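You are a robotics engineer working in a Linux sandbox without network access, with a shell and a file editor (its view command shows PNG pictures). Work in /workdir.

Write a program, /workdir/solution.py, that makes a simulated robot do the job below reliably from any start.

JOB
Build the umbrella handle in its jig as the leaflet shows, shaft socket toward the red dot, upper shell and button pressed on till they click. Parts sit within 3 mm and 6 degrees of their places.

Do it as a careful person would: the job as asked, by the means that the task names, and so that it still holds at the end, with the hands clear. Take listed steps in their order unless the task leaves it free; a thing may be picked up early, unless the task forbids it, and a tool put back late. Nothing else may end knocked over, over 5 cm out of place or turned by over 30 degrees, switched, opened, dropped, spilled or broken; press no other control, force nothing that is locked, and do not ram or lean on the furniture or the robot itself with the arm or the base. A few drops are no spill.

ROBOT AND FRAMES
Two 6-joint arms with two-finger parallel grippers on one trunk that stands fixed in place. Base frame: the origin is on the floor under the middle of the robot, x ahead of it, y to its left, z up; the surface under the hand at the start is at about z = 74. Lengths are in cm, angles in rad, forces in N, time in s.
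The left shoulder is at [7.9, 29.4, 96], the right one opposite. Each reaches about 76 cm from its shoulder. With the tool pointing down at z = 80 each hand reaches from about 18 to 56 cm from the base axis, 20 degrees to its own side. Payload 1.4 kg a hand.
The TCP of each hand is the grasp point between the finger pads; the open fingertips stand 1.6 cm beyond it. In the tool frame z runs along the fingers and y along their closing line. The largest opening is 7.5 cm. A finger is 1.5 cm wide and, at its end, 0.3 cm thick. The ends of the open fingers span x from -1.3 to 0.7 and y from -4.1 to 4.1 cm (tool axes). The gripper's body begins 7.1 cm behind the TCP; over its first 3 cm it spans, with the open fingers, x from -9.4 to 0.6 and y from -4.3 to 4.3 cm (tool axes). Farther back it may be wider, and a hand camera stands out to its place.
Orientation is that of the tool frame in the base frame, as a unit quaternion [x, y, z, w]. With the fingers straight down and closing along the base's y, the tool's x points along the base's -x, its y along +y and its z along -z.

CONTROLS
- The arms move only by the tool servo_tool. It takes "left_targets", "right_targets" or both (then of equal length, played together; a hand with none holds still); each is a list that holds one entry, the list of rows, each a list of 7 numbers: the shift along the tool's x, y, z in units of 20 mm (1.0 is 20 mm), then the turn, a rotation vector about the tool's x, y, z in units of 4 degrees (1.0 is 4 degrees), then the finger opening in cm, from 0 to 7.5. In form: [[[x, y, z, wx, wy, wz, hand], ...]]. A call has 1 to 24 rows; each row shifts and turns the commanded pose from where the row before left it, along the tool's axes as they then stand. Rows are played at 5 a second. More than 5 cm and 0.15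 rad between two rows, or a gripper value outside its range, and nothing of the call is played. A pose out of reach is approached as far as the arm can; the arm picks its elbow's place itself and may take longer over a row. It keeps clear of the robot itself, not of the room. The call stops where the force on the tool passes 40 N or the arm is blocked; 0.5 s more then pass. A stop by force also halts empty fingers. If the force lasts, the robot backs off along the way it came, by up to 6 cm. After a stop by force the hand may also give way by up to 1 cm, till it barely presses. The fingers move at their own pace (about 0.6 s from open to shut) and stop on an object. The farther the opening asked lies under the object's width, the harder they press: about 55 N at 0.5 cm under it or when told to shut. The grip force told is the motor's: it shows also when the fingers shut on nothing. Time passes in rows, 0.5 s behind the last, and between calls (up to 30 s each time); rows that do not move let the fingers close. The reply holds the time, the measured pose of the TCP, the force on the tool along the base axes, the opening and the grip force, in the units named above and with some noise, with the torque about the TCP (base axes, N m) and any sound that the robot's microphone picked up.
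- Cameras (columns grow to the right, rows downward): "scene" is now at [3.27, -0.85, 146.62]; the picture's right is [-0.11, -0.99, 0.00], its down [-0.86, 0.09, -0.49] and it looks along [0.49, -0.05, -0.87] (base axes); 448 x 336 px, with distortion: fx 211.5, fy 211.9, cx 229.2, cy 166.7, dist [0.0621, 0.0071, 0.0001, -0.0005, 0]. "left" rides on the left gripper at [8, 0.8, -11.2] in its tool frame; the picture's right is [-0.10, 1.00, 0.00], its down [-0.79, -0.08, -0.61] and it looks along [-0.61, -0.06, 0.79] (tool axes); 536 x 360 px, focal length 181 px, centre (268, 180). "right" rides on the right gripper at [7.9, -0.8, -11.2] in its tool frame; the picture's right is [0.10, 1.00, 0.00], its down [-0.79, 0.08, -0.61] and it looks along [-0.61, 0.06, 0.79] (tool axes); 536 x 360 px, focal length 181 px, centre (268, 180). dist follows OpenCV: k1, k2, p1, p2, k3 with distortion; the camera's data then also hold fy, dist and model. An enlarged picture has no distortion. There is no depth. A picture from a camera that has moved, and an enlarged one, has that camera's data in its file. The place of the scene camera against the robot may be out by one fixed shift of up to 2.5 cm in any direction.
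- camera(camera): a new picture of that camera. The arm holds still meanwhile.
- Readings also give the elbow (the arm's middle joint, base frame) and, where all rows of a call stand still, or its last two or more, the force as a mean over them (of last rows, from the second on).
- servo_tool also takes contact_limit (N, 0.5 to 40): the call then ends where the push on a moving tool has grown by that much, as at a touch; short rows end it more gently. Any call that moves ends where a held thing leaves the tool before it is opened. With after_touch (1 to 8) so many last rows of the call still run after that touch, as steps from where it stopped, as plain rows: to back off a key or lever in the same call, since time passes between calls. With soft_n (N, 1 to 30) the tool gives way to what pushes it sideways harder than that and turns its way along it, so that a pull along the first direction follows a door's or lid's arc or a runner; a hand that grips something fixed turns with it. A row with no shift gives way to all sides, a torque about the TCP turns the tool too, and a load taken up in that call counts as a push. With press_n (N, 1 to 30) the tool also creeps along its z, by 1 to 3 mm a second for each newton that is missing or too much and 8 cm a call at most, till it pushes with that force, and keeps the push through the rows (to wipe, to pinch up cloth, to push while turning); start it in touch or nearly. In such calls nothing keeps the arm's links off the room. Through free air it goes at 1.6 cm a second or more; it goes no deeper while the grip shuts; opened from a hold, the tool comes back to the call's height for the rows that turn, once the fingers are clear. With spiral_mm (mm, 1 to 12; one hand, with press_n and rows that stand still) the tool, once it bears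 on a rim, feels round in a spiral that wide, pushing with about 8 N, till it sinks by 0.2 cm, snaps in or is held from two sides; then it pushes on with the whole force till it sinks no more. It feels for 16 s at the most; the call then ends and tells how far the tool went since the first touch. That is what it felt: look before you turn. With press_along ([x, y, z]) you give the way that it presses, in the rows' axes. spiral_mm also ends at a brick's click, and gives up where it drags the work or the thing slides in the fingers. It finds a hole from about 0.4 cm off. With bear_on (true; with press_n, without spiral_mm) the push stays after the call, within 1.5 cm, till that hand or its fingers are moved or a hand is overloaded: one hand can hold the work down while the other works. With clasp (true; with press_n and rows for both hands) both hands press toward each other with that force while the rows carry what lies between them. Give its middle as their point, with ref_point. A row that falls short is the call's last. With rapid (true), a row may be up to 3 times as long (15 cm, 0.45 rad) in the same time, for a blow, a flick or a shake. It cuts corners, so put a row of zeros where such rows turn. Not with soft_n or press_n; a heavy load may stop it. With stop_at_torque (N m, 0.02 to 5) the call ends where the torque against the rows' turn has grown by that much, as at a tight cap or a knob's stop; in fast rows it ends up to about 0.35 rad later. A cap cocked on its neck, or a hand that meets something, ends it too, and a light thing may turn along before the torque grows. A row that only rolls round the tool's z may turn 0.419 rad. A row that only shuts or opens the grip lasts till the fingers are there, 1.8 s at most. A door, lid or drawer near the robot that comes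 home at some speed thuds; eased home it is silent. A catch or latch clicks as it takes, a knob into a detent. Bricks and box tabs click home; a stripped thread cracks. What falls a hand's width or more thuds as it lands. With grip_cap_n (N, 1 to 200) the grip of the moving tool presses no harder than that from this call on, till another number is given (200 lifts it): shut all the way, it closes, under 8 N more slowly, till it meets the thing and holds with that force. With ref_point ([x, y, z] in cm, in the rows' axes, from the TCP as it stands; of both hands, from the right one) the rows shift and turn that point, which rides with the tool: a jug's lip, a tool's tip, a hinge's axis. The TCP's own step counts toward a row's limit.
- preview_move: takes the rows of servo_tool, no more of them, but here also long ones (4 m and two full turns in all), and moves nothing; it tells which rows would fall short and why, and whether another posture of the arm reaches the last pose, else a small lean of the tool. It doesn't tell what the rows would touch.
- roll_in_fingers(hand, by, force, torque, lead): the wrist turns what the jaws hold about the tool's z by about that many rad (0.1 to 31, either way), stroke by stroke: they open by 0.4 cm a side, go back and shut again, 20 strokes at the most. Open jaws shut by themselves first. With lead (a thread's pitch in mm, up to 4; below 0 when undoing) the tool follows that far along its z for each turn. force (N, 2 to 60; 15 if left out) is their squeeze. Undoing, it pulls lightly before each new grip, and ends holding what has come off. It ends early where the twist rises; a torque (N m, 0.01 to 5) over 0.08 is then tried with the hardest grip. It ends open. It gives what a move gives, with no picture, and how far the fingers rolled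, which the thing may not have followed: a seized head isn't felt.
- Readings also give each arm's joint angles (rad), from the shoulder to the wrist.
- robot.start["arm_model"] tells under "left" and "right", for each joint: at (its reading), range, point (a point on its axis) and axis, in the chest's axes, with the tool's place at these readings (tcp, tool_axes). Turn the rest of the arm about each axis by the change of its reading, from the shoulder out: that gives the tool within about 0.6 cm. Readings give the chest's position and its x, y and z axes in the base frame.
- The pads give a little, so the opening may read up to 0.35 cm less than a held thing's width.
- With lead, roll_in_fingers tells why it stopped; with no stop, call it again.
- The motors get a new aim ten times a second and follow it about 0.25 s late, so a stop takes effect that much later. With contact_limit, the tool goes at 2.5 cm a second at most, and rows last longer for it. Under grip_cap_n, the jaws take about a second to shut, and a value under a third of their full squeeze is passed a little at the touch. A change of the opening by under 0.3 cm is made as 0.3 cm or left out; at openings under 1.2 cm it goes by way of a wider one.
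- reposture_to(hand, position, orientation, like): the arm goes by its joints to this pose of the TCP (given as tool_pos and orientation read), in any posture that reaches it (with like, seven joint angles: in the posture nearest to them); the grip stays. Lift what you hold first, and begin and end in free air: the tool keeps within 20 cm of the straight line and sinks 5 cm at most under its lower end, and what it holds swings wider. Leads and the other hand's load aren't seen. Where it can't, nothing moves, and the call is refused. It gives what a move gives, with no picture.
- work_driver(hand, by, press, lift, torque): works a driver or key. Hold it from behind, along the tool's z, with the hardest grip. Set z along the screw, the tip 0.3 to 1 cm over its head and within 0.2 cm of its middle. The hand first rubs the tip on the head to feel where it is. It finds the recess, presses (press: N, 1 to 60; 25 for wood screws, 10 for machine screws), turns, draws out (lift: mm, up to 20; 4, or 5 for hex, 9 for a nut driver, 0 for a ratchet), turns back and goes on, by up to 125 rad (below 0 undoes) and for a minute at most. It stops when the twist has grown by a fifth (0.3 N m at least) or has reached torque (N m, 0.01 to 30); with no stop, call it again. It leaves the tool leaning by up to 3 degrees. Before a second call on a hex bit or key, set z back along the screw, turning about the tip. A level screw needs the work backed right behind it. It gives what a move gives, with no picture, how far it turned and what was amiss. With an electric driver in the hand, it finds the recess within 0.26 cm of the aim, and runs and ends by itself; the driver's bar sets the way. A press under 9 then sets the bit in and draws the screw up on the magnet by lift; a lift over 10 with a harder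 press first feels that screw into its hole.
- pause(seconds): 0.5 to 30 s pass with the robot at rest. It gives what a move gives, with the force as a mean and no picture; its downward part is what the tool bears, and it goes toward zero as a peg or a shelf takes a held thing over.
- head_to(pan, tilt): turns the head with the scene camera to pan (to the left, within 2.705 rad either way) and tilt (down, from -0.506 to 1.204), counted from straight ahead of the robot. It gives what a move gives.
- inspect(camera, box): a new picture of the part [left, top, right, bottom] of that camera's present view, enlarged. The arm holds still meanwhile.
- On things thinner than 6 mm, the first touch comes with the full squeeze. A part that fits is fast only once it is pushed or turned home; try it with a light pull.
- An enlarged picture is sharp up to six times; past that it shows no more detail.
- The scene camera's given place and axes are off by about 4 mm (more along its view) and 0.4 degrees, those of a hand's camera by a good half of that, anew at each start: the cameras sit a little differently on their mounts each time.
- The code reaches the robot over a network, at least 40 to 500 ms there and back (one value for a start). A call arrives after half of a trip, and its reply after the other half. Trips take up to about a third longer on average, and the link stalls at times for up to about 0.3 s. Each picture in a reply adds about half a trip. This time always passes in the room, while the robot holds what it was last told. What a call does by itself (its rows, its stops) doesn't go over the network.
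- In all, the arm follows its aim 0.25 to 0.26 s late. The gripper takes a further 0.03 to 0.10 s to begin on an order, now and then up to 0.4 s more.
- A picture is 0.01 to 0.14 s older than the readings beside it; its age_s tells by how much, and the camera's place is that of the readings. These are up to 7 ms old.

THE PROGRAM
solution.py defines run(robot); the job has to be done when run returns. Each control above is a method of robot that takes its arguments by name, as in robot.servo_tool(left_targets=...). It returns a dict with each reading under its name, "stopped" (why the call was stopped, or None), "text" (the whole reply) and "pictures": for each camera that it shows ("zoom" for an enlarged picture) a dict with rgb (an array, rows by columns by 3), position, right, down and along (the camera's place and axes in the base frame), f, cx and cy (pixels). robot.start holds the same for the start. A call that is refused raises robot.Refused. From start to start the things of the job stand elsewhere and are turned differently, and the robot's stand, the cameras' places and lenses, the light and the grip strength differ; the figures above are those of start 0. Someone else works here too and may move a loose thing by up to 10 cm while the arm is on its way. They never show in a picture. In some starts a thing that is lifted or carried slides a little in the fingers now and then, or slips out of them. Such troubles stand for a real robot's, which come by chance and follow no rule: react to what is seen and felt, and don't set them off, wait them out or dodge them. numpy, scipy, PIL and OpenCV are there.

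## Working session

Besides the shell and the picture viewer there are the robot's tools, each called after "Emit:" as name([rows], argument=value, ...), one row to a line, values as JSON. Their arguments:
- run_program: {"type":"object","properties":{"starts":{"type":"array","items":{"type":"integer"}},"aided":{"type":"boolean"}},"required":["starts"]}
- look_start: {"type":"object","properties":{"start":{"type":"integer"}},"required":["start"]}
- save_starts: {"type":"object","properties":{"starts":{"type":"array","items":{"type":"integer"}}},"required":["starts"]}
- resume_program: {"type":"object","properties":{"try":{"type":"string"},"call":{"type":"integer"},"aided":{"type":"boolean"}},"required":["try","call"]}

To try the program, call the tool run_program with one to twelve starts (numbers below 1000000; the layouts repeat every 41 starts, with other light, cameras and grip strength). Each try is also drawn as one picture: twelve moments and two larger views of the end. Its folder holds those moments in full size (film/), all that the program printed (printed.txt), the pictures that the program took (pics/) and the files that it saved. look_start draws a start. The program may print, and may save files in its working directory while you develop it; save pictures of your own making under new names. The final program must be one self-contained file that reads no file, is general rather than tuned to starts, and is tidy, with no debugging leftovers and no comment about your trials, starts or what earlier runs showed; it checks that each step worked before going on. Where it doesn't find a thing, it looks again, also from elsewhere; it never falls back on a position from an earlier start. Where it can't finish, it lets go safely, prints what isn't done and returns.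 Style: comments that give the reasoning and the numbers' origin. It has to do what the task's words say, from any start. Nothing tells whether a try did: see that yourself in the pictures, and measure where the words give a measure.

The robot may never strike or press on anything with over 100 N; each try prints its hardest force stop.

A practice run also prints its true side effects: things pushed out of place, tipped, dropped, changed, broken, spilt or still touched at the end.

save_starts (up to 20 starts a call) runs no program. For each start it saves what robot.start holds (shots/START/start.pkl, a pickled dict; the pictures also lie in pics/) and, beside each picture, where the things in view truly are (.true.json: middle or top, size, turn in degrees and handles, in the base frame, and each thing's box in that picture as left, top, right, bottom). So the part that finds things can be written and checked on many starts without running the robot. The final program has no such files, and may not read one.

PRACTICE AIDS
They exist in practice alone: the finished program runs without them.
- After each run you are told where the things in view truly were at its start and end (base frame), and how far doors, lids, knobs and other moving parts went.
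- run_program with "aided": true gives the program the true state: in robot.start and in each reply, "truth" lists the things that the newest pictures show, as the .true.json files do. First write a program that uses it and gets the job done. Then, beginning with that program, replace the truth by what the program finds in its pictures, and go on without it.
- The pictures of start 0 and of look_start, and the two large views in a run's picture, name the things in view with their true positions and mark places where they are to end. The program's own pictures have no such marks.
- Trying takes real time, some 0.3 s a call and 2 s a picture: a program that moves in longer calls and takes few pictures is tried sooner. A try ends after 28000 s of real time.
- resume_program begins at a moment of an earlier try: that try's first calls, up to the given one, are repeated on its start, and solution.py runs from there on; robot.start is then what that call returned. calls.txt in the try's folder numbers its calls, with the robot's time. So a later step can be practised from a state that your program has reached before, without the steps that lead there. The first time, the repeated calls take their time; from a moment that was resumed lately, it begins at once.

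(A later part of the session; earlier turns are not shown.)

```bash
cd /workdir; cat src/40_vision.py src/50_belief.py
```

```text
# ----------------------------------------------------------------------------
# Vision: finds a shape by its edges and colour, and fits its pose to the edges
# ----------------------------------------------------------------------------

# Brightness and two colour differences; colour counts double, as shadows have none.
CHANNELS = np.float32([[1 / 3, 1 / 3, 1 / 3], [1.41, 0, -1.41], [0.82, -1.63, 0.82]])

# Added to all pixel values, so that the grain in black does not pass for colour.
DARK = 4.0


def sample(image, pixels):
    pixels = np.float32(pixels)
    shape = pixels.shape[:-1] + image.shape[2:]
    pixels = pixels.reshape(len(pixels), -1, 2)
    return cv2.remap(image, pixels, None, cv2.INTER_LINEAR,
                     borderMode=cv2.BORDER_REPLICATE).reshape(shape)


def blur(image, sigma):
    return cv2.GaussianBlur(image, (0, 0), sigma)


class Picture:
    """A picture without distortion; to be searched, its colours are divided by the bare table's."""

    def __init__(self, colours, f, centre):
        self.colours, self.f, self.centre = np.float32(colours), f, np.asarray(centre, float)
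        self.size = np.array(colours.shape[1::-1])
        self.smooth = blur(self.colours, 0.7)
        self.tone = self.smooth @ CHANNELS.T
        self.cache = {}

    def project(self, points):
        # centre counts from the picture's corner, pixel numbers from a pixel's middle.
        return self.f * points[..., :2] / np.maximum(points[..., 2:], 0.1) + self.centre - 0.5

    def rays(self, pixels):
        flat = (np.asarray(pixels) + 0.5 - self.centre) / self.f
        return np.concatenate([flat, np.ones_like(flat[..., :1])], -1)

    def holds(self, pixels, margin=3):
        return np.all((pixels > margin) & (pixels < self.size - 1 - margin), -1)

    def divided_by(self, colour):
        return Picture((self.colours + DARK) / colour, self.f, self.centre)

    def shrunk(self, scale):
        """The picture made smaller by about this factor, in steps of root two."""
        step = int(round(-2 * np.log2(scale)))
        if step <= 0:
            return self
        if step not in self.cache:
            scale = 2 ** (-step / 2)
            small = cv2.resize(self.colours, None, fx=scale, fy=scale, interpolation=cv2.INTER_AREA)
            self.cache[step] = Picture(small, self.f * scale, self.centre * scale)
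        return self.cache[step]

    def likeness(self, colour):
        """For each pixel, from 0 to 1, how well it has this colour."""
        if colour not in self.cache:
            red, green, blue = np.moveaxis(np.log(self.smooth), 2, 0)
            found = np.dstack([red - green, blue - green, np.log(self.tone[..., 0])])
            off = np.sum(((found - np.float32(colour[0])) / np.float32(colour[1])) ** 2, 2)
            self.cache[colour] = 1 / (1 + (off / 4) ** 2)
        return self.cache[colour]

    def colourful(self):
        """1 where the colour is much stronger than any on the table, floor or paper."""
        return np.float32(np.linalg.norm(self.tone[..., 1:], axis=2) > 0.5 * self.tone[..., 0])

    def grain(self):
        """Edges as vectors at twice their normal's angle, of length 1 where they are plain."""
        if 'grain' not in self.cache:
            dx, dy = (cv2.Sobel(self.tone, -1, *order) / 8 for order in ((1, 0), (0, 1)))
            xx, xy, yy = (np.sum(a * b, 2) for a, b in ((dx, dx), (dx, dy), (dy, dy)))
            # A step of 2.5 % of the table's brightness a pixel counts half, less in the dark.
            full = xx + yy + 0.025 ** 2 * self.tone[..., 0]
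            self.cache['grain'] = blur(np.dstack([(xx - yy) / full, 2 * xy / full]), 0.7)
        return self.cache['grain']


class Edges:
    """The edge points of a shape at a pose (in camera axes) that show in a picture.

    others lists (shape, pose) of what may stand in front of it.
    """

    def __init__(self, picture, shape, where, others=()):
        points, tangents, outward, kinds = shape.edges_from(inverse(where)[:3, 3])
        pixels = picture.project(apply(where, points))
        along = unit(picture.project(apply(where, points + 0.01 * tangents)) - pixels)
        normals = along[:, ::-1] * (1, -1)
        out = picture.project(apply(where, points + 0.01 * outward)) - pixels
        normals *= np.where(np.sum(normals * out, 1) < 0, -1, 1)[:, None]
        depth = apply(where, points)[:, 2]
        keep = picture.holds(pixels) & (depth > 1)
        # Edges that something in front covers or nearly touches would mislead.
        for other, other_where in others:
            back = inverse(other_where)
            for aside in (-2.5, 2.5):
                rays = picture.rays(pixels + aside * normals) * depth[:, None]
                keep &= other.first_hit(back[:3, 3], rays @ back[:3, :3].T) > 0.998
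        self.points, self.pixels, self.normals = points[keep], pixels[keep], normals[keep]
        self.outline = kinds[keep] == OUTLINE
        # Creases show only by shading, so they count less.
        self.weights = np.where(kinds[keep] == CREASE, 0.4, 1.0)
        self.count, self.share = len(self.points), np.mean(keep) if len(keep) else 0.0


def image_motion(picture, where, points):
    """How each point's pixel moves with a small motion of the shape: n x 2 x 6."""
    seen = apply(where, points)
    by_shift = np.zeros((len(points), 2, 3))
    by_shift[:, 0, 0] = by_shift[:, 1, 1] = 1
    by_shift[:, :, 2] = -seen[:, :2] / seen[:, 2:]
    by_shift = picture.f / seen[:, 2, None, None] * by_shift @ where[:3, :3]
    return np.concatenate([by_shift, np.cross(points[:, None], by_shift)], 2)


def coarse_view(picture, shape, where):
    """The picture at a size where the shape is 20 to 60 pixels in radius, by its own size."""
    return picture.shrunk(20 * shape.radius ** 0.5 * where[2, 3] / (picture.f * shape.radius))


def slide(picture, part, where, reach, others=(), on_table=False):
    """Slides the part's edges over the picture by up to reach cm: the best score and pose.

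    The score adds how well edges run along the part's and how the colour
    changes across its outline, each from 0 to 1.
    """
    edges = Edges(picture, part, where, others)
    if edges.count < 15 or not edges.outline.any():
        return -1.0, where
    low = np.floor(edges.pixels.min(0)).astype(int) - 3
    high = np.ceil(edges.pixels.max(0)).astype(int) + 4
    kernel = np.zeros((*(high - low)[::-1], 4), np.float32)

    def mark(pixels, channel, values):
        np.add.at(kernel[..., channel], tuple((np.round(pixels).astype(int) - low).T[::-1]), values)

    nx, ny = edges.normals.T
    weights = edges.weights / edges.weights.sum()
    mark(edges.pixels, 0, weights * (nx * nx - ny * ny))
    mark(edges.pixels, 1, weights * 2 * nx * ny)
    rim, out = edges.pixels[edges.outline], edges.normals[edges.outline]
    mark(rim - 1.5 * out, 2, 0.6 / len(rim))
    mark(rim + 2.0 * out, 2, -0.3 / len(rim))
    mark(rim + 3.0 * out, 3, 0.4 * on_table / len(rim))
    layers = [*np.moveaxis(picture.grain(), 2, 0), picture.likeness(part.colour), picture.likeness(BARE)]
    room = int(np.ceil(reach * picture.f / where[2, 3]))
    start, end = np.maximum(low - room, 0), np.minimum(high + room, picture.size)
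    area = np.dstack([layer[start[1]:end[1], start[0]:end[0]] for layer in layers])
    area = np.pad(area, [*zip((start - low + room)[::-1], (high + room - end)[::-1]), (0, 0)])
    scores = cv2.matchTemplate(area, kernel, cv2.TM_CCORR)
    # A slight pull toward the expected place settles ties.
    steps = np.arange(-room, room + 1)
    scores -= 0.05 * (steps[:, None] ** 2 + steps ** 2) / room ** 2
    row, column = np.unravel_index(scores.argmax(), scores.shape)
    middle = apply(where, part.middle)
    moved = picture.rays(picture.project(middle) + (steps[column], steps[row]))
    return scores[row, column], pose(rot(np.cross(unit(middle), unit(moved)))) @ where


def find_edges(picture, edges, reach, colour=None):
    """Looks across each edge point for the likeliest edge: its offset in pixels and strength."""
    steps = np.arange(-reach - 2, reach + 2.01, 0.5)
    lines = edges.pixels[:, None] + steps[:, None] * edges.normals[:, None]
    along = edges.normals[:, None, ::-1] * (1.5, -1.5)
    tone = sum(sample(picture.tone, lines + side * along) for side in (-1, 0, 1)) / 3
    slope = np.linalg.norm(tone[:, 3:] - tone[:, :-3], axis=2) / 1.5
    strength = (slope / np.sqrt(tone[:, 3:, 0] + tone[:, :-3, 0]) * 1.4)[:, 1:-1]
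    places = (steps[3:] + steps[:-3])[1:-1] / 2
    peaks = (slope[:, 1:-1] >= slope[:, :-2]) & (slope[:, 1:-1] > slope[:, 2:])
    merit = peaks * np.sqrt(strength) * np.exp(-0.5 * (places / (0.7 * reach)) ** 2)
    if colour:
        like = sample(picture.likeness(colour), lines)
        merit *= 0.4 + edges.outline[:, None] * np.maximum(like[:, :-5] - like[:, 5:], 0)
    each, best = np.arange(len(merit)), merit.argmax(1)
    before, at, after = (slope[each, best + i] for i in range(3))
    offset = places[best] + 0.25 * (before - after) / np.minimum(before - 2 * at + after, -1e-9)
    return np.clip(offset, -reach - 1, reach + 1), strength[each, best] * peaks[each, best]


class Fit:
    """The pose that best agrees with the edges in some pictures and with what was expected.

    views lists (picture, shape, its pose in the fitted frame, others in front).
    pose and covariance are the result; support is the share of the edges that
    were found where they should be, and colour how much of the rim has the part's.
    """

    def __init__(self, views, start, expected, covariance, reaches):
        self.pose, self.covariance = start, covariance
        self.support = self.colour = self.share = 0.0
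        belief = np.linalg.inv(covariance)
        for reach in reaches:
            found = [self.measure(*view, reach) for view in views]
            if min(edges.count for edges, _, _ in found) < 15:
                self.support = 0.0
                return
            for width in np.maximum(0.7 * reach * 0.7 ** np.arange(4), 0.8):
                rows = [self.compare(view[0], view[2], *more) for view, more in zip(views, found)]
                motion, miss, weights, clear = (np.concatenate(column) for column in zip(*rows))
                # Neighbouring edge points share their errors: a view counts as
                # about 15 separate points, each good to half a pixel at best.
                trust = weights * clear / (1 + (miss / width) ** 2) ** 2
                trust *= 15 * len(views) / weights.sum() / (0.6 * width) ** 2
                normal = motion.T @ (motion * trust[:, None]) + belief
                pull = motion.T @ (trust * miss) + belief @ between(self.pose, expected)
                self.pose = self.pose @ nudge(np.linalg.solve(normal, pull))
        self.covariance = np.linalg.inv(normal)
        self.support = np.average(clear * (np.abs(miss) < 1.3), weights=weights)
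        picture, shape, edges = *views[0][:2], found[0][0]
        self.share = edges.share
        if isinstance(shape, Part) and edges.outline.any():
            inside = (edges.pixels - 2 * edges.normals)[edges.outline]
            self.colour = sample(picture.likeness(shape.colour), inside).mean()

    def measure(self, picture, shape, offset, others, reach):
        edges = Edges(picture, shape, self.pose @ offset, others)
        if edges.count == 0:
            return edges, None, None
        shifts, strength = find_edges(picture, edges, reach, getattr(shape, 'colour', None))
        # Grain makes slopes of up to about 0.8 % of the table's brightness a pixel.
        clear = np.clip((strength - 0.008) / 0.012, 0, 1)
        return edges, edges.pixels + shifts[:, None] * edges.normals, clear

    def compare(self, picture, offset, edges, targets, clear):
        points = apply(offset, edges.points)
        motion = np.einsum('ni,nij->nj', edges.normals, image_motion(picture, self.pose, points))
        miss = np.sum((targets - picture.project(apply(self.pose, points))) * edges.normals, 1)
        return motion, miss, edges.weights, clear


def fit_part(picture, part, start, expected, covariance, others=()):
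    """Fits from a start that slide gave, whose pixels may be larger than the picture's."""
    coarse = picture.f / coarse_view(picture, part, start).f
    reaches = [r for r in (12, 8, 5) if r < 3.5 * coarse] + [3, 2, 2]
    return Fit([(picture, part, np.eye(4), others)], start, expected, covariance, reaches)


def search_near(picture, part, expected, covariance, slack, others):
    """Searches what the covariance allows, up to three standard deviations, and fits with slack added."""
    small = coarse_view(picture, part, expected)
    root = np.linalg.cholesky(covariance)
    motion = image_motion(small, expected, part.corners) @ root
    drift = motion.mean(0)
    # The two ways in which the outline may change most, other than by sliding.
    _, sizes, ways = np.linalg.svd((motion - drift).reshape(-1, 6) / len(motion) ** 0.5, False)
    counts = np.minimum(4, (2.5 * sizes[:2] / 1.5).astype(int))
    grids = [np.arange(-count, count + 1) * 2.5 / (count + 0.5) for count in counts]
    reach = (3 * np.linalg.norm(drift, 2) + 2) * expected[2, 3] / small.f
    tries = []
    for steps in itertools.product(*grids):
        score, where = slide(small, part, expected @ nudge(root @ (steps @ ways[:2])), reach, others)
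        tries.append((score - 0.01 * np.dot(steps, steps), where))
    tries.sort(key=lambda entry: -entry[0])
    fits = [fit_part(picture, part, where, expected, covariance + slack, others) for _, where in tries[:2]]
    return max(fits, key=lambda fit: fit.support)


def commonest_colour(rgb):
    """The colour round which most of these pixels cluster."""
    logs = np.log(np.reshape(rgb, (-1, 3)) + DARK)
    logs = np.c_[logs[:, 0] - logs[:, 1], logs[:, 2] - logs[:, 1], logs[:, 1]]
    middle = np.median(logs, 0)
    for width in np.repeat([0.08, 0.04, 0.025], 4):
        weights = np.exp(-0.5 * np.sum(((logs - middle) / (width, width, 0.25)) ** 2, 1))
        middle = np.average(logs, 0, weights + 1e-12)
    return np.exp(middle[2] + np.array([middle[0], 0, middle[1]]))


def main_colours(rgb, count):
    """The commonest colours of these pixels, one after the other."""
    rgb = np.reshape(rgb, (-1, 3))
    for _ in range(count):
        if len(rgb):
            colour = commonest_colour(rgb)
            yield colour
            rgb = rgb[np.ptp(np.log((rgb + DARK) / colour), axis=1) > 0.08]


def stitch(tiles):
    """Joins enlargements from one camera place into one picture: rgb, f and centre."""
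    f = max(tile['f'] for tile in tiles)
    corners = [f * (np.array(corner) - (tile['cx'], tile['cy'])) / tile['f']
               for tile in tiles for corner in ((0, 0), tile['rgb'].shape[1::-1])]
    centre, size = -np.min(corners, 0), np.ptp(corners, axis=0).astype(int)
    total = np.full((*size[::-1], 4), 1e-6, np.float32)
    for tile in tiles:
        # Exposure differs from tile to tile, so they fade into each other.
        weight = np.outer(*(np.bartlett(n + 2)[1:-1] for n in tile['rgb'].shape[:2]))[..., None]
        scale = f / tile['f']
        offset = centre - 0.5 + scale * (0.5 - np.array([tile['cx'], tile['cy']]))
        total += cv2.warpAffine(np.float32(np.dstack([tile['rgb'] * weight, weight])),
                                np.c_[scale * np.eye(2), offset], tuple(size))
    return total[..., :3] / total[..., 3:], f, centre


class TableView:
    """A picture laid out on a grid over the table; camera is its pose in the base frame."""

    CELL = 0.2
    GRID = np.dstack(np.meshgrid(np.arange(10, 90, CELL), np.arange(-80, 80, CELL), indexing='ij'))

    def __init__(self, picture, camera, level):
        self.picture, self.camera, self.level = picture, camera, level
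        self.bare = self.lay_out(picture.likeness(BARE), 0)

    @classmethod
    def lookup(cls, chart, points):
        cells = np.round((points[:, :2] - cls.GRID[0, 0]) / cls.CELL).astype(int)
        return chart[tuple(np.clip(cells, 0, np.array(chart.shape) - 1).T)]

    def lay_out(self, image, height):
        """What the image shows over each cell at this height above the table."""
        points = np.dstack([self.GRID, np.full(self.GRID.shape[:2], self.level + height)])
        pixels = self.picture.project(apply(inverse(self.camera), points))
        return sample(image, pixels) * self.picture.holds(pixels)

    @classmethod
    def distance_to(cls, shape, where):
        """For each cell, how far it is from the ground that a shape covers."""
        cells = np.int32((apply(where, shape.corners)[:, 1::-1] - cls.GRID[0, 0, ::-1]) / cls.CELL)
        outside = cv2.fillConvexPoly(np.ones(cls.GRID.shape[:2], np.uint8), cv2.convexHull(cells), 0)
        return cv2.distanceTransform(outside, cv2.DIST_L2, 5) * cls.CELL

    def blobs(self, part, allowed, on_table, count=5):
        """Places where a patch has the part's colour and size, and on the table has bare top round it."""
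        like = self.lay_out(self.picture.likeness(part.colour), part.high[2] * 0.6)
        size = part.radius / self.CELL
        merit = (blur(like, 0.4 * size) - blur(like, size)) * allowed
        if on_table:
            merit *= blur(self.bare, size + 4)
        places = []
        while len(places) < count and merit.max() > 0.005:
            places.append(self.GRID[np.unravel_index(merit.argmax(), merit.shape)])
            merit[np.linalg.norm(self.GRID - places[-1], axis=2) < 0.7 * part.radius + 0.5] = 0
        return places

    def search(self, part, rests, allowed, others=(), on_table=True):
        """The best match of the part in one of its resting poses: score, pose and which rest."""
        back = inverse(self.camera)
        places, best = self.blobs(part, allowed, on_table), (0.0, None, None)
        for rest in rests:
            tries = []
            turns = part.turns if rest[2, 2] > 0.9 else 1
            # Turned in steps that move the rim by about 4 pixels of the coarse view.
            count = int(28 * part.radius ** 0.5 / turns) if turns else 1
            for place, yaw in itertools.product(places, np.arange(count) * 2 * np.pi / count / max(turns, 1)):
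                guess = back @ shift(*place, self.level) @ turn(z=yaw) @ rest
                small = coarse_view(self.picture, part, guess)
                tries.append(slide(small, part, guess, 0.4 + 0.3 * part.radius, others, on_table))
            starts = [where for _, where in sorted(tries, key=lambda entry: -entry[0])[:4]]
            for where in starts + [where @ part.twin for where in starts[:2] if part.turns == 1]:
                # The camera's distance from it may be out by 3 %; on the table it lies flat.
                sight = np.r_[unit(inverse(where)[:3, 3]), 0, 0, 0] * 0.03 * where[2, 3]
                upright = np.r_[0, 0, 0, (self.camera @ where)[2, :3]] * 0.2
                covariance = (np.diag(np.repeat([0.3, 0.02 if on_table else 0.25], 3)) ** 2
                              + np.outer(sight, sight) + np.outer(upright, upright))
                fit = fit_part(self.picture, part, where, where, covariance, others)
                small = coarse_view(self.picture, part, where)
                score = slide(small, part, fit.pose, 0.05, others, on_table)[0] * fit.support
                if score > best[0]:
                    best = score, self.camera @ fit.pose, rest
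        return best
# ----------------------------------------------------------------------------
# Belief: one Kalman filter over the arms' errors, the cameras and all things
# ----------------------------------------------------------------------------

class Belief:
    """Holds the joint covariance of its members' errors."""

    def __init__(self):
        self.members, self.covariance = [], np.zeros((0, 0))

    def enrol(self, member, spread):
        old = len(self.covariance)
        self.members.append(member)
        self.covariance = np.pad(self.covariance, (0, len(spread)))
        self.loosen(slice(old, old + len(spread)), spread)
        return slice(old, old + len(spread))

    def loosen(self, slot, spread, keep=1.0):
        """Keeps a share of the errors in a slot, and adds new ones."""
        self.covariance[slot] *= keep
        self.covariance[:, slot] *= keep
        self.covariance[slot, slot] += np.diag(np.square(spread))

    def relate(self, base, frame):
        """The pose of frame in base, and how it changes with all errors."""
        (base_pose, base_slope), (frame_pose, frame_slope) = base.locate(), frame.locate()
        where = inverse(base_pose) @ frame_pose
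        return where, frame_slope - adjoint(inverse(where)) @ base_slope

    def expect(self, base, frame):
        """The pose of frame in base, with its covariance."""
        where, slope = self.relate(base, frame)
        return where, slope @ self.covariance @ slope.T + 1e-7 * np.eye(6)

    def accept(self, base, frame, fit, slack=0.0):
        """Takes over a fit that began from expect(base, frame), its covariance widened by slack."""
        expected, prior = self.expect(base, frame)
        gain = self.covariance @ self.relate(base, frame)[1].T @ np.linalg.inv(prior)
        share = prior @ np.linalg.inv(prior + slack)
        target = expected @ nudge(share @ between(expected, fit.pose))
        self.covariance -= gain @ share @ (prior + slack - fit.covariance) @ (gain @ share).T
        self.covariance = (self.covariance + self.covariance.T) / 2
        # Repeated, because a first correction may be too large to be linear.
        for _ in range(3):
            step = gain @ between(self.relate(base, frame)[0], target)
            for member in self.members:
                member.correct(step[member.slot])


class Frame:
    """Something that keeps an uncertain pose in a parent frame (None: the robot's base)."""

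    def __init__(self, belief, parent=None, local=np.eye(4), spread=np.zeros(6)):
        self.belief, self.parent, self.local = belief, parent, local
        self.slot = belief.enrol(self, spread)

    def locate(self):
        where, slope = np.eye(4), np.zeros((6, len(self.belief.covariance)))
        if self.parent:
            where, slope = self.parent.locate()
        slope = adjoint(inverse(self.local)) @ slope
        slope[:, self.slot] += np.eye(6)
        return where @ self.local, slope

    @property
    def pose(self):
        return self.parent.pose @ self.local if self.parent else self.local

    def correct(self, step):
        self.local = self.local @ nudge(step)

    def loosen(self, spread):
        self.belief.loosen(self.slot, spread)

    def restart(self, parent, local, spread):
        """Forgets what was known of it."""
        self.parent, self.local = parent, local
        self.belief.loosen(self.slot, spread, keep=0.0)

    def turn_over(self, change):
        """Takes other axes on the same body."""
        self.local = self.local @ change
        carry = np.eye(len(self.belief.covariance))
        carry[self.slot, self.slot] = adjoint(inverse(change))
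        self.belief.covariance = carry @ self.belief.covariance @ carry.T

    def hand_over(self, parent):
        """Moves with a new parent from now on, from where it is."""
        self.local, slope = self.belief.relate(parent, self)
        change = np.eye(slope.shape[1])
        change[self.slot] = slope
        self.parent, self.belief.covariance = parent, change @ self.belief.covariance @ change.T
```

```bash
cd /workdir; cat src/70_room.py
```

```text
# ----------------------------------------------------------------------------
# The room: where things are, what the cameras say of them, and safe ways
# ----------------------------------------------------------------------------

class Thing(Frame):
    """A part somewhere in the room; it counts once it has been seen."""

    def __init__(self, belief, part):
        super().__init__(belief)
        self.part, self.seen = part, False


def finger_points():
    """Points on a finger's skin, close together near the tip: x, y from the pad, z."""
    points = []
    for z in (1.6, 1.3, 1, 0.6, 0.1, -0.5, -1.1, -2, -3, -4, -5, -6.2):
        back = np.interp(-z, (-1.6, 2, 6.2), (-0.45, -4, -9.4))
        thick = np.interp(-z, (-1.6, 1.1, 6.5), (0.3, 0.77, 3.0))
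        points += itertools.product(np.linspace(0.6, back, 4 if z > 0 else 6), (0, thick), [z])
    return np.array(points)


FINGER_POINTS = finger_points()
# Balls (x, y, z, radius) round the gripper's rail and motor and the camera, with 0.5 cm to spare.
HAND_BALLS = np.array(
    [(x, y, -8.5, 2.3) for x in (-8, -4.4, -0.8) for y in (-3.3, 0, 3.3)]
    + [(-4.4, 0, -12, 3.8), (-4.4, 0, -16.5, 4), (2, 0, -12.5, 1.5), (5, 0, -12.5, 1.5), (8.7, 0, -12.1, 3)]
    # The camera's line of sight to the fingertips has to stay free, too.
    + [(8 * share, 0, 1.6 - 12.8 * share, 1.2 * share) for share in (0.55, 0.7, 0.85)])
# The parts boxes are the tallest loose things on the table.
CLUTTER_HEIGHT = 4.3
# The arms stand on a plinth; the robot's guard keeps the hands before or over this edge (x, z).
PLINTH = (17.4, 85.0)


class Room:
    def __init__(self, robot):
        self.robot, self.belief = robot, Belief()
        self.table = Frame(self.belief, None, shift(z=TABLE), (0, 0, 0.2, 0, 0, 0))
        self.arms = [Arm(robot, self.belief, side) for side in ('left', 'right')]
        # The head's given place may be out by 2.5 cm, its axes by 0.4 degrees.
        self.head = Frame(self.belief, None, camera_pose(robot.start['pictures']['scene']))
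        self.scene = Camera(self.head, np.eye(4), np.repeat([1.5, 0.008], 3), 'scene', robot.start)
        self.things = {part: Thing(self.belief, part)
                       for part in (JIG, LEAFLET, *(step.part for step in STEPS))}
        self.overview = self.free = self.inland = self.clutter = None

    def other(self, arm):
        return self.arms[arm is self.arms[0]]

    @property
    def level(self):
        return self.table.pose[2, 3]

    def seat_of(self, step):
        return self.things[step.base].pose @ step.seat

    # ---- Seeing

    def bodies(self, camera, skip=None):
        """All known shapes with their poses in a camera's axes."""
        found = [(thing.part, thing.pose) for thing in self.things.values()
                 if thing.seen and thing is not skip]
        found += [(shape, arm.pose @ where) for arm in self.arms for shape, where in arm.fingers()]
        back = inverse(camera.pose)
        return [(shape, back @ where) for shape, where in found]

    def in_front(self, camera, thing, margin=1.0):
        """The bodies that may hide some of thing from camera."""
        middle = apply(inverse(camera.pose) @ thing.pose, thing.part.middle)
        near = []
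        for shape, where in self.bodies(camera, thing):
            centre = apply(where, shape.middle)
            nearest = np.clip(centre @ middle / (middle @ middle), 0, 1) * middle
            if np.linalg.norm(centre - nearest) < shape.radius + thing.part.radius + margin:
                near.append((shape, where))
        return near

    def snap(self, camera, points, margin):
        """A hand camera's enlarged picture of these points and margin cm round them."""
        box = camera.box(points, margin)
        if box is None:
            return None
        zoom = self.robot.inspect(camera=camera.name, box=box)['pictures']['zoom']
        return self.balanced(camera, Picture(zoom['rgb'], zoom['f'], (zoom['cx'], zoom['cy'])))

    def balanced(self, camera, raw):
        """A picture divided by the table's colour, which is taken from where it should show nothing else."""
        if self.free is None:
            return raw.divided_by(camera.table)
        pixels = np.mgrid[5:raw.size[0]:12, 5:raw.size[1]:12].reshape(2, -1).T
        rays, eye = raw.rays(pixels), camera.pose
        places = apply(eye, rays * (TABLE - eye[2, 3]) / np.minimum(rays @ eye[2, :3], -0.01)[:, None])
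        bare = TableView.lookup(self.free, places) > 0.7
        for shape, where in self.bodies(camera):
            back = inverse(where)
            bare &= np.isinf(shape.first_hit(back[:3, 3], rays @ back[:3, :3].T))
        if bare.sum() > 60:
            camera.table = commonest_colour(raw.colours[pixels[bare, 1], pixels[bare, 0]])
        return raw.divided_by(camera.table)

    def observe(self, camera, picture, thing, least=0.6):
        """Looks for thing where it is expected, and believes the fit if it is a good one."""
        if picture is None:
            return False
        expected, covariance = self.belief.expect(camera, thing)
        # A coil looks larger or smaller than its tube, so its size tells nothing of its distance.
        sight = np.r_[inverse(expected)[:3, 3] - thing.part.middle, 0, 0, 0] * 0.15 * (thing.part is SPRING)
        slack = np.outer(sight, sight)
        fit = search_near(picture, thing.part, expected, covariance, slack, self.in_front(camera, thing))
        off = between(expected, fit.pose)
        # Colours fade in the hand's shade; the edges then have to make up for it.
        # 40 is far more than chance gives to six errors, each in its standard deviations.
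        good = (fit.support >= least + max(0, 0.2 - fit.colour)
                and off @ np.linalg.solve(covariance + slack, off) < 40)
        if good:
            self.belief.accept(camera, thing, fit, slack)
        return good

    def look(self, camera, thing, least=0.6):
        """Takes a picture just large enough for thing, and observes it."""
        doubt = np.sqrt(np.linalg.eigvalsh(self.belief.expect(camera, thing)[1][:3, :3])[-1])
        picture = self.snap(camera, apply(thing.pose, thing.part.corners), 0.4 + 2.5 * doubt)
        return self.observe(camera, picture, thing, least)

    def is_reversed(self, camera, thing):
        """Whether a part that was just seen fits better end for end; it is then believed so."""
        part = thing.part
        if part.turns != 1:
            return False
        picture = self.snap(camera, apply(thing.pose, np.vstack([part.corners, apply(part.twin, part.corners)])), 0.6)
        seen, others = inverse(camera.pose) @ thing.pose, self.in_front(camera, thing)
        straight, twin = (fit_part(picture, part, where, where, np.diag(np.repeat([0.2, 0.03], 3)) ** 2, others)
                          for where in (seen, seen @ part.twin))
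        if twin.support > straight.support + 0.03:
            thing.turn_over(part.twin)
            return True
        return False

    def calibrate(self, arm):
        """Finds how the camera sits on the hand from the fingers' outline at three openings; true if they show."""
        views = []
        for opening in (1.5, 4.5, arm.OPEN):
            arm.grip(opening)
            tips = [(0, side * opening / 2, z) for side in (1, -1) for z in (1.6, -1.5)]
            picture = self.snap(arm.camera, apply(arm.pose, tips), 1.2)
            views += [(picture, shape, where, ()) for shape, where in arm.fingers()]
        expected, covariance = self.belief.expect(arm.camera, arm)
        fit = Fit(views, expected, expected, covariance, (30, 22, 15, 10, 6, 4, 3, 2))
        if fit.support > 0.7:
            self.belief.accept(arm.camera, arm, fit)
        return fit.support > 0.7

    def lay_down(self, thing, where, doubt):
        """Believes that thing lies on the table about there, within doubt cm."""
        local = inverse(self.table.pose) @ where
        thing.seen = True
        thing.restart(self.table, local, np.zeros(6))
        self.let_slide(thing, doubt, doubt / thing.part.radius)

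    def let_slide(self, thing, doubt, twist):
        """Allows that thing has moved on its level by about doubt cm and twist rad."""
        back = adjoint(pose(thing.pose[:3, :3].T))
        spread = back @ np.diag([doubt, doubt, 0.01, 0.003, 0.003, min(twist, 0.2)])
        self.belief.covariance[thing.slot, thing.slot] += spread @ spread.T

    def find(self, camera, picture, part, fallen=False, least=0.75):
        """Searches all the table in a picture for part, where no other thing is known to be."""
        thing = self.things[part]
        view = TableView(picture, camera.pose, self.level)
        rests = [shift(z=JIG_PLATE if part is JIG else 0)] + TUMBLED[part] * fallen
        allowed = np.ones(view.bare.shape) if self.inland is None else 1.0 * (self.inland > -2) * (self.clutter > 0.5)
        for other in self.things.values():
            if other.seen and other is not thing:
                allowed *= view.distance_to(other.part, other.pose) > 0.3
        others = [body for body in self.bodies(camera, thing) if body[0] in FINGERS.values()]
        score, where, rest = view.search(part, rests, allowed, others * (camera is not self.scene))
        if score < least:
            return False
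        # Its distance is better told by the table that it lies on than by its size.
        middle, eye = apply(where, part.middle), view.camera[:3, 3]
        height = view.level + apply(rest, part.middle)[2]
        middle = eye + (middle - eye) * (height - eye[2]) / (middle[2] - eye[2])
        level = turn(z=yaw_of(where @ inverse(rest))) @ rest
        self.lay_down(thing, shift(*(middle - level[:3, :3] @ part.middle)) @ pose(level[:3, :3]), 3.0)
        if part is JIG:
            thing.loosen((0, 0, 0.1, 0, 0, 0))
        expected, covariance = self.belief.expect(camera, thing)
        self.belief.accept(camera, thing, fit_part(picture, part, inverse(view.camera) @ where,
                                                   expected, covariance))
        return True

    def find_on_jig(self, camera, picture, part):
        """Searches for a part that has fallen onto the jig or the shell, where it may lean any way."""
        thing, jig = self.things[part], self.things[JIG]
        allowed = TableView.distance_to(JIG, jig.pose) < 1
        rests, others = [np.eye(4)] + TUMBLED[part], self.bodies(camera, thing)
        score, where, _ = max((TableView(picture, camera.pose, jig.pose[2, 3] + height)
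                               .search(part, rests, allowed, others, False) for height in (0, 0.9, 1.8)),
                              key=lambda found: found[0])
        if score < 0.55:
            return False
        thing.restart(jig, inverse(jig.pose) @ where, np.repeat([0.4, 0.1], 3))
        thing.seen = self.observe(camera, picture, thing, 0.7)
        return thing.seen

    def find_red_dot(self):
        """Makes sure that the jig's +x is the end with the red dot; its outline is much the same both ways."""
        jig, ways = self.things[JIG], (np.eye(4), turn(z=np.pi))
        spots = [apply(inverse(self.scene.pose) @ jig.pose @ way, [RED_DOT]) for way in ways]
        reds = [sample(self.overview.likeness(RED), self.overview.project(spot))[0] for spot in spots]
        jig.turn_over(ways[np.argmax(reds)])
        return max(reds) > 0.3

    def take_overview(self):
        """Stitches the table round where the head looks from twelve enlargements; returns it undivided."""
        corners = itertools.product((-105, -35, 35), (-92, -44, 4, 52))
        boxes = [np.tile(self.scene.centre + corner, 2) + (0, 0, 80, 60) for corner in corners]
        tiles = [self.robot.inspect(camera='scene', box=[int(v) for v in box])['pictures']['zoom']
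                 for box in boxes]
        self.head.local = camera_pose(tiles[0])
        raw = Picture(*stitch(tiles))
        self.overview = self.balanced(self.scene, raw)
        return raw

    def find_jig(self):
        """Takes overviews till one shows the jig: where the head points, then to either side."""
        pan, tilt = self.robot.start['head pan, tilt']
        for aside in (0, 0.05, 0.4, -0.4):
            if aside:
                self.robot.head_to(pan=pan + aside, tilt=tilt)
            raw = self.take_overview()
            u, v = raw.centre.astype(int)
            # Wall, leaflet or floor may fill more of the view than the table; round the jig there is no doubt.
            for colour in main_colours(raw.colours[v - 120:v + 200:4, u - 200:u + 250:4], 3):
                if self.find(self.scene, raw.divided_by(colour), JIG):
                    ring = np.c_[circle(0, 0, 1, 300) * (13, 6.5), np.full(300, -JIG_PLATE)]
                    pixels = raw.project(apply(inverse(self.scene.pose) @ self.things[JIG].pose, ring))
                    self.scene.table = commonest_colour(sample(raw.colours, pixels))
                    self.overview = raw.divided_by(self.scene.table)
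                    if self.find(self.scene, self.overview, JIG) and self.find_red_dot():
                        return
        raise Lost('the jig with its red dot is nowhere in sight')

    def find_leaflet(self):
        """The leaflet stands behind the jig, 7 to 13 cm from its middle."""
        leaflet, jig = self.things[LEAFLET], self.things[JIG].pose
        self.lay_down(leaflet, jig @ turn(z=np.pi * (jig[0, 1] < 0)) @ shift(4, 10, -JIG_PLATE), 0)
        leaflet.loosen((4, 3, 0.7, 0.02, 0.01, 0.04))
        if not self.observe(self.scene, self.overview, leaflet):
            leaflet.local = leaflet.local @ shift(y=-3)

    def chart(self):
        """Maps, in cm, how far each place is from what is not bare table, from its edge and from clutter."""
        view = TableView(self.overview, self.scene.pose, self.level)
        _, labels = cv2.connectedComponents(
            cv2.morphologyEx(np.uint8(view.bare > 0.7), cv2.MORPH_OPEN, np.ones((5, 5), np.uint8)))
        jig = view.distance_to(JIG, self.things[JIG].pose) < 4
        table = labels == np.bincount(labels[jig & (labels > 0)], minlength=2).argmax()
        # The parts, with their shadows, will not stay where they are.
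        parts = [view.distance_to(step.part, self.things[step.part].pose) < 2
                 for step in STEPS if self.things[step.part].seen]
        self.free = cv2.distanceTransform(np.uint8(np.any([table, *parts], 0)), cv2.DIST_L2, 5) * view.CELL
        top = cv2.fillConvexPoly(np.uint8(table), cv2.convexHull(cv2.findNonZero(np.uint8(table))), 1)
        self.inland = (cv2.distanceTransform(top, cv2.DIST_L2, 5)
                       - cv2.distanceTransform(1 - top, cv2.DIST_L2, 5)) * view.CELL
        # A box is coloured at its foot and its top; that takes off its slant in the picture.
        solid = [cv2.morphologyEx(np.uint8(view.lay_out(self.overview.colourful(), height) > 0.5),
                                  cv2.MORPH_CLOSE, np.ones((25, 25), np.uint8)) for height in (0.3, 3.8)]
        # Parts are too small or too low to leave 3 cm square of it.
        clutter = cv2.morphologyEx(solid[0] & solid[1] & ~table, cv2.MORPH_OPEN, np.ones((15, 15), np.uint8))
        for part in (LOWER, UPPER, LEAFLET):
            clutter &= view.distance_to(part, self.things[part].pose) > 2
        self.clutter = cv2.distanceTransform(1 - clutter, cv2.DIST_L2, 5) * view.CELL
        self.overview.cache.clear()

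    # ---- Keeping clear

    def balls(self, arm, joints, openings, held=None):
        """Balls round an arm in each posture: centres and radii. held: (part, pose in hand)."""
        tools, points, _ = arm.chain.forward(joints + arm.offsets())
        wide = np.broadcast_to(openings, len(joints))[:, None, None] * (0, 0.5, 0)
        local = [(FINGER_POINTS + wide) * (1, side, 1) for side in (1, -1)]
        local.append(np.broadcast_to(HAND_BALLS[:, :3], (len(joints), len(HAND_BALLS), 3)))
        radii = [np.zeros(2 * len(FINGER_POINTS)), HAND_BALLS[:, 3]]
        if held:
            skin = apply(held[1], held[0].point[::max(1, len(held[0].point) // 60)])
            local.append(np.broadcast_to(skin, (len(joints), *skin.shape)))
            radii.append(np.zeros(len(skin)))
        centres = [np.concatenate(local, 1) @ tools[:, :3, :3].transpose(0, 2, 1) + tools[:, None, :3, 3]]
        for start, end, count in ((1, 2, 6), (2, 3, 7), (3, 4, 2)):
            parts = np.linspace(0, 1, count)[:, None]
            centres.append(points[:, None, start] * (1 - parts) + points[:, None, end] * parts)
            radii.append(np.full(len(parts), 4.5))
        return np.concatenate(centres, 1), np.concatenate(radii)

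    def clearance(self, arm, joints, openings, held=None, skip=(), mind_other=True):
        """For each posture, the least gap between the arm and anything, up to 3 cm."""
        centres, radii = self.balls(arm, joints, openings, held)
        points = centres.reshape(-1, 3)
        heights = points[:, 2] - self.level
        # Fingertips are meant to come close to the table.
        gaps = heights + 0.4
        if self.clutter is not None:
            gaps = np.minimum(gaps, np.maximum(TableView.lookup(self.clutter, points), heights - CLUTTER_HEIGHT))
        reach = np.tile(radii, len(joints)) + 3
        for thing in self.things.values():
            if thing.seen and thing not in skip and thing is not arm.held:
                gaps = np.minimum(gaps, thing.part.gap(apply(inverse(thing.pose), points), reach))
        gaps = gaps.reshape(len(joints), -1) - radii
        # The guard goes by the readings.
        read = self.balls(arm, joints - arm.offsets(), openings, held)[0]
        beyond = read[..., ::2] - PLINTH
        gaps = np.minimum(gaps, np.linalg.norm(np.maximum(beyond, 0), axis=2) - radii)
        if mind_other:
            other = self.other(arm)
            theirs, their_radii = self.balls(other, other.joints[None], other.gap)
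            mine, some = (np.flatnonzero((r > 0) | (np.arange(len(r)) % 12 == 0)) for r in (radii, their_radii))
            apart = np.linalg.norm(centres[:, mine, None] - theirs[0, some], axis=3) - their_radii[some]
            # The robot's own guard wants some room between the arms, too.
            gaps[:, mine] = np.minimum(gaps[:, mine], apart.min(2) - radii[mine] - 3)
        return np.minimum(gaps.min(1), 3)

    def route(self, arm, end, level, inward):
        """Postures on a way up to a level of the TCP, across and down to the end posture.

        The way across lies inward cm nearer to the shoulder than its ends.
        """
        ends = np.array([arm.joints, end])
        tops = arm.chain.forward(ends)[0]
        tops[:, 2, 3] = np.maximum(tops[:, 2, 3], level)
        tops[:, :2, 3] += inward * unit(arm.chain.foot - tops[:, :2, 3])
        top_joints = arm.chain.solve(tops, ends)[0]
        corners = [ends[0], *top_joints, ends[1]]
        # 16 cm a second with an empty hand, half of that with a part.
        pace = 1.6 if arm.held else 3.2
        legs = []
        for start, stop in zip(corners, corners[1:]):
            length = np.linalg.norm((stop - start) * (50, 45, 30, 20, 20, 14))
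            if length < 0.05:
                continue
            count = int(1.5 * length / pace) + 2
            parts = (np.arange(count) + 1) / count
            parts = (parts ** 2 * (3 - 2 * parts))[:, None]
            joints = start * (1 - parts) + stop * parts
            tools = arm.chain.forward(joints)[0]
            heights = arm.chain.forward(np.array([start, stop]))[0][:, 2, 3]
            tools[:, 2, 3] = heights[0] + parts[:, 0] * (heights[1] - heights[0])
            legs.append(arm.chain.solve(tools, joints)[0])
        return np.vstack([arm.joints, *legs])

    def clearest_way(self, arm, end):
        """The tool's poses on the lowest clear way, or else the clearest, and the room it lacks."""
        held = arm.held and (arm.held.part, arm.held.local)
        best = None, np.inf
        for height, inward in itertools.product((0, 3.5, 5, 7, 10, 14, 19, 25, 31), (0, 4)):
            joints = self.route(arm, end, TABLE + height, inward)
            gaps = self.clearance(arm, joints, arm.gap, held)
            # The hand strays by about 1 cm while it moves; the ends are as near as they are.
            tools = arm.chain.forward(joints)[0]
            from_ends = [np.linalg.norm(tools[:, :3, 3] - tools[i, :3, 3], axis=1) for i in (0, -1)]
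            wanted = np.minimum(gaps[0] + 0.2 * from_ends[0], gaps[-1] + 0.2 * from_ends[1]) - 0.3
            lack = np.max(np.minimum(wanted, 1.3 if held else 2.0) - gaps)
            if lack < best[1]:
                best = tools, lack
            if lack <= 0:
                break
        return best

    def travel(self, arm, goal, end=None):
        """Takes the hand to goal by the lowest clear way; a part that slips then falls least."""
        if end is None:
            end, reached = (each[0] for each in arm.solve(goal[None]))
            if not reached:
                raise Trouble(f'the {arm.side} arm does not reach there')
        arm.reset_aim()
        tools, lack = self.clearest_way(arm, end)
        if lack > 0 and not self.is_parked(self.other(arm)):
            self.park(self.other(arm))
            tools, lack = self.clearest_way(arm, end)
        if lack > 0.8:
            raise Trouble(f'no clear way for the {arm.side} arm')
        last = arm.as_read(goal, end)
        arm.play([*tools[1:-1], last, last, last, last])
        arm.reset_aim()

    @staticmethod
    def parking(arm):
        """A pose and posture drawn in beside the shoulder, out of the head's view of the table."""
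        bearing = 1.2 * np.sign(arm.chain.foot[1])
        goal = shift(*arm.chain.foot, TABLE + 27) @ turn(z=bearing) @ shift(23) @ turn(y=np.pi)
        return goal, arm.solve(goal[None])[0][0]

    def is_parked(self, arm):
        return np.abs(arm.joints - self.parking(arm)[1]).max() < 0.1

    def park(self, arm):
        if not self.is_parked(arm):
            goal, joints = self.parking(arm)
            tools = self.clearest_way(arm, joints)[0]
            arm.play([*tools[1:], tools[-1], tools[-1]])

    def viewpoints(self, arm, target, distance, elevations):
        """Reachable, clear hand poses whose camera looks at target past the fingers.

        Returns their poses, postures, costs and lines of sight.
        """
        goals, sights = [], []
        for bearing, elevation, roll in itertools.product(
                np.radians(np.arange(0, 360, 15)), np.radians(elevations), np.radians([0, 45, -45, 90, -90])):
            axes = turn(z=bearing) @ turn(y=np.pi / 2 + elevation) @ turn(z=roll)
            # The line of sight lies 10 degrees off the tool's z, which keeps the fingers out of it.
            goals.append(shift(*target) @ axes @ shift(z=-distance) @ turn(y=0.17) @ shift(*-arm.camera.local[:3, 3]))
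            sights.append(axes[:3, 2])
        goals, sights = np.array(goals), np.array(sights)
        joints, reached = arm.solve(goals)
        goals, sights, joints = goals[reached], sights[reached], joints[reached]
        gaps = self.clearance(arm, joints, arm.OPEN, mind_other=False) if len(joints) else np.zeros(0)
        costs = arm.chain.strain(joints) + 0.2 * joints[:, arm.chain.ROLL] ** 2 + 3 - gaps
        clear = gaps > 1.5
        return goals[clear], joints[clear], costs[clear], sights[clear]

    def go_and_see(self, arms, target, distance, elevations, used):
        """Takes one of these arms' cameras to a view of target unlike those used, which it adds to.

        Returns the arm, or None if none can.
        """
        options = []
        for arm in arms:
            for goal, joints, cost, sight in zip(*self.viewpoints(arm, target, distance, elevations)):
                cost += sum(2 * np.exp(-np.linalg.norm(joints - old)) + 2 * np.exp(-3 * np.linalg.norm(sight - way))
                            for old, way in used)
                options.append((cost + self.is_parked(arm), arm, goal, joints, sight))
        if not options:
            return None
        _, arm, goal, joints, sight = min(options, key=lambda option: option[0])
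        used.append((joints, sight))
        self.park(self.other(arm))
        self.travel(arm, goal, joints)
        if arm.opening < arm.OPEN:
            arm.grip(arm.OPEN)
        return arm
```

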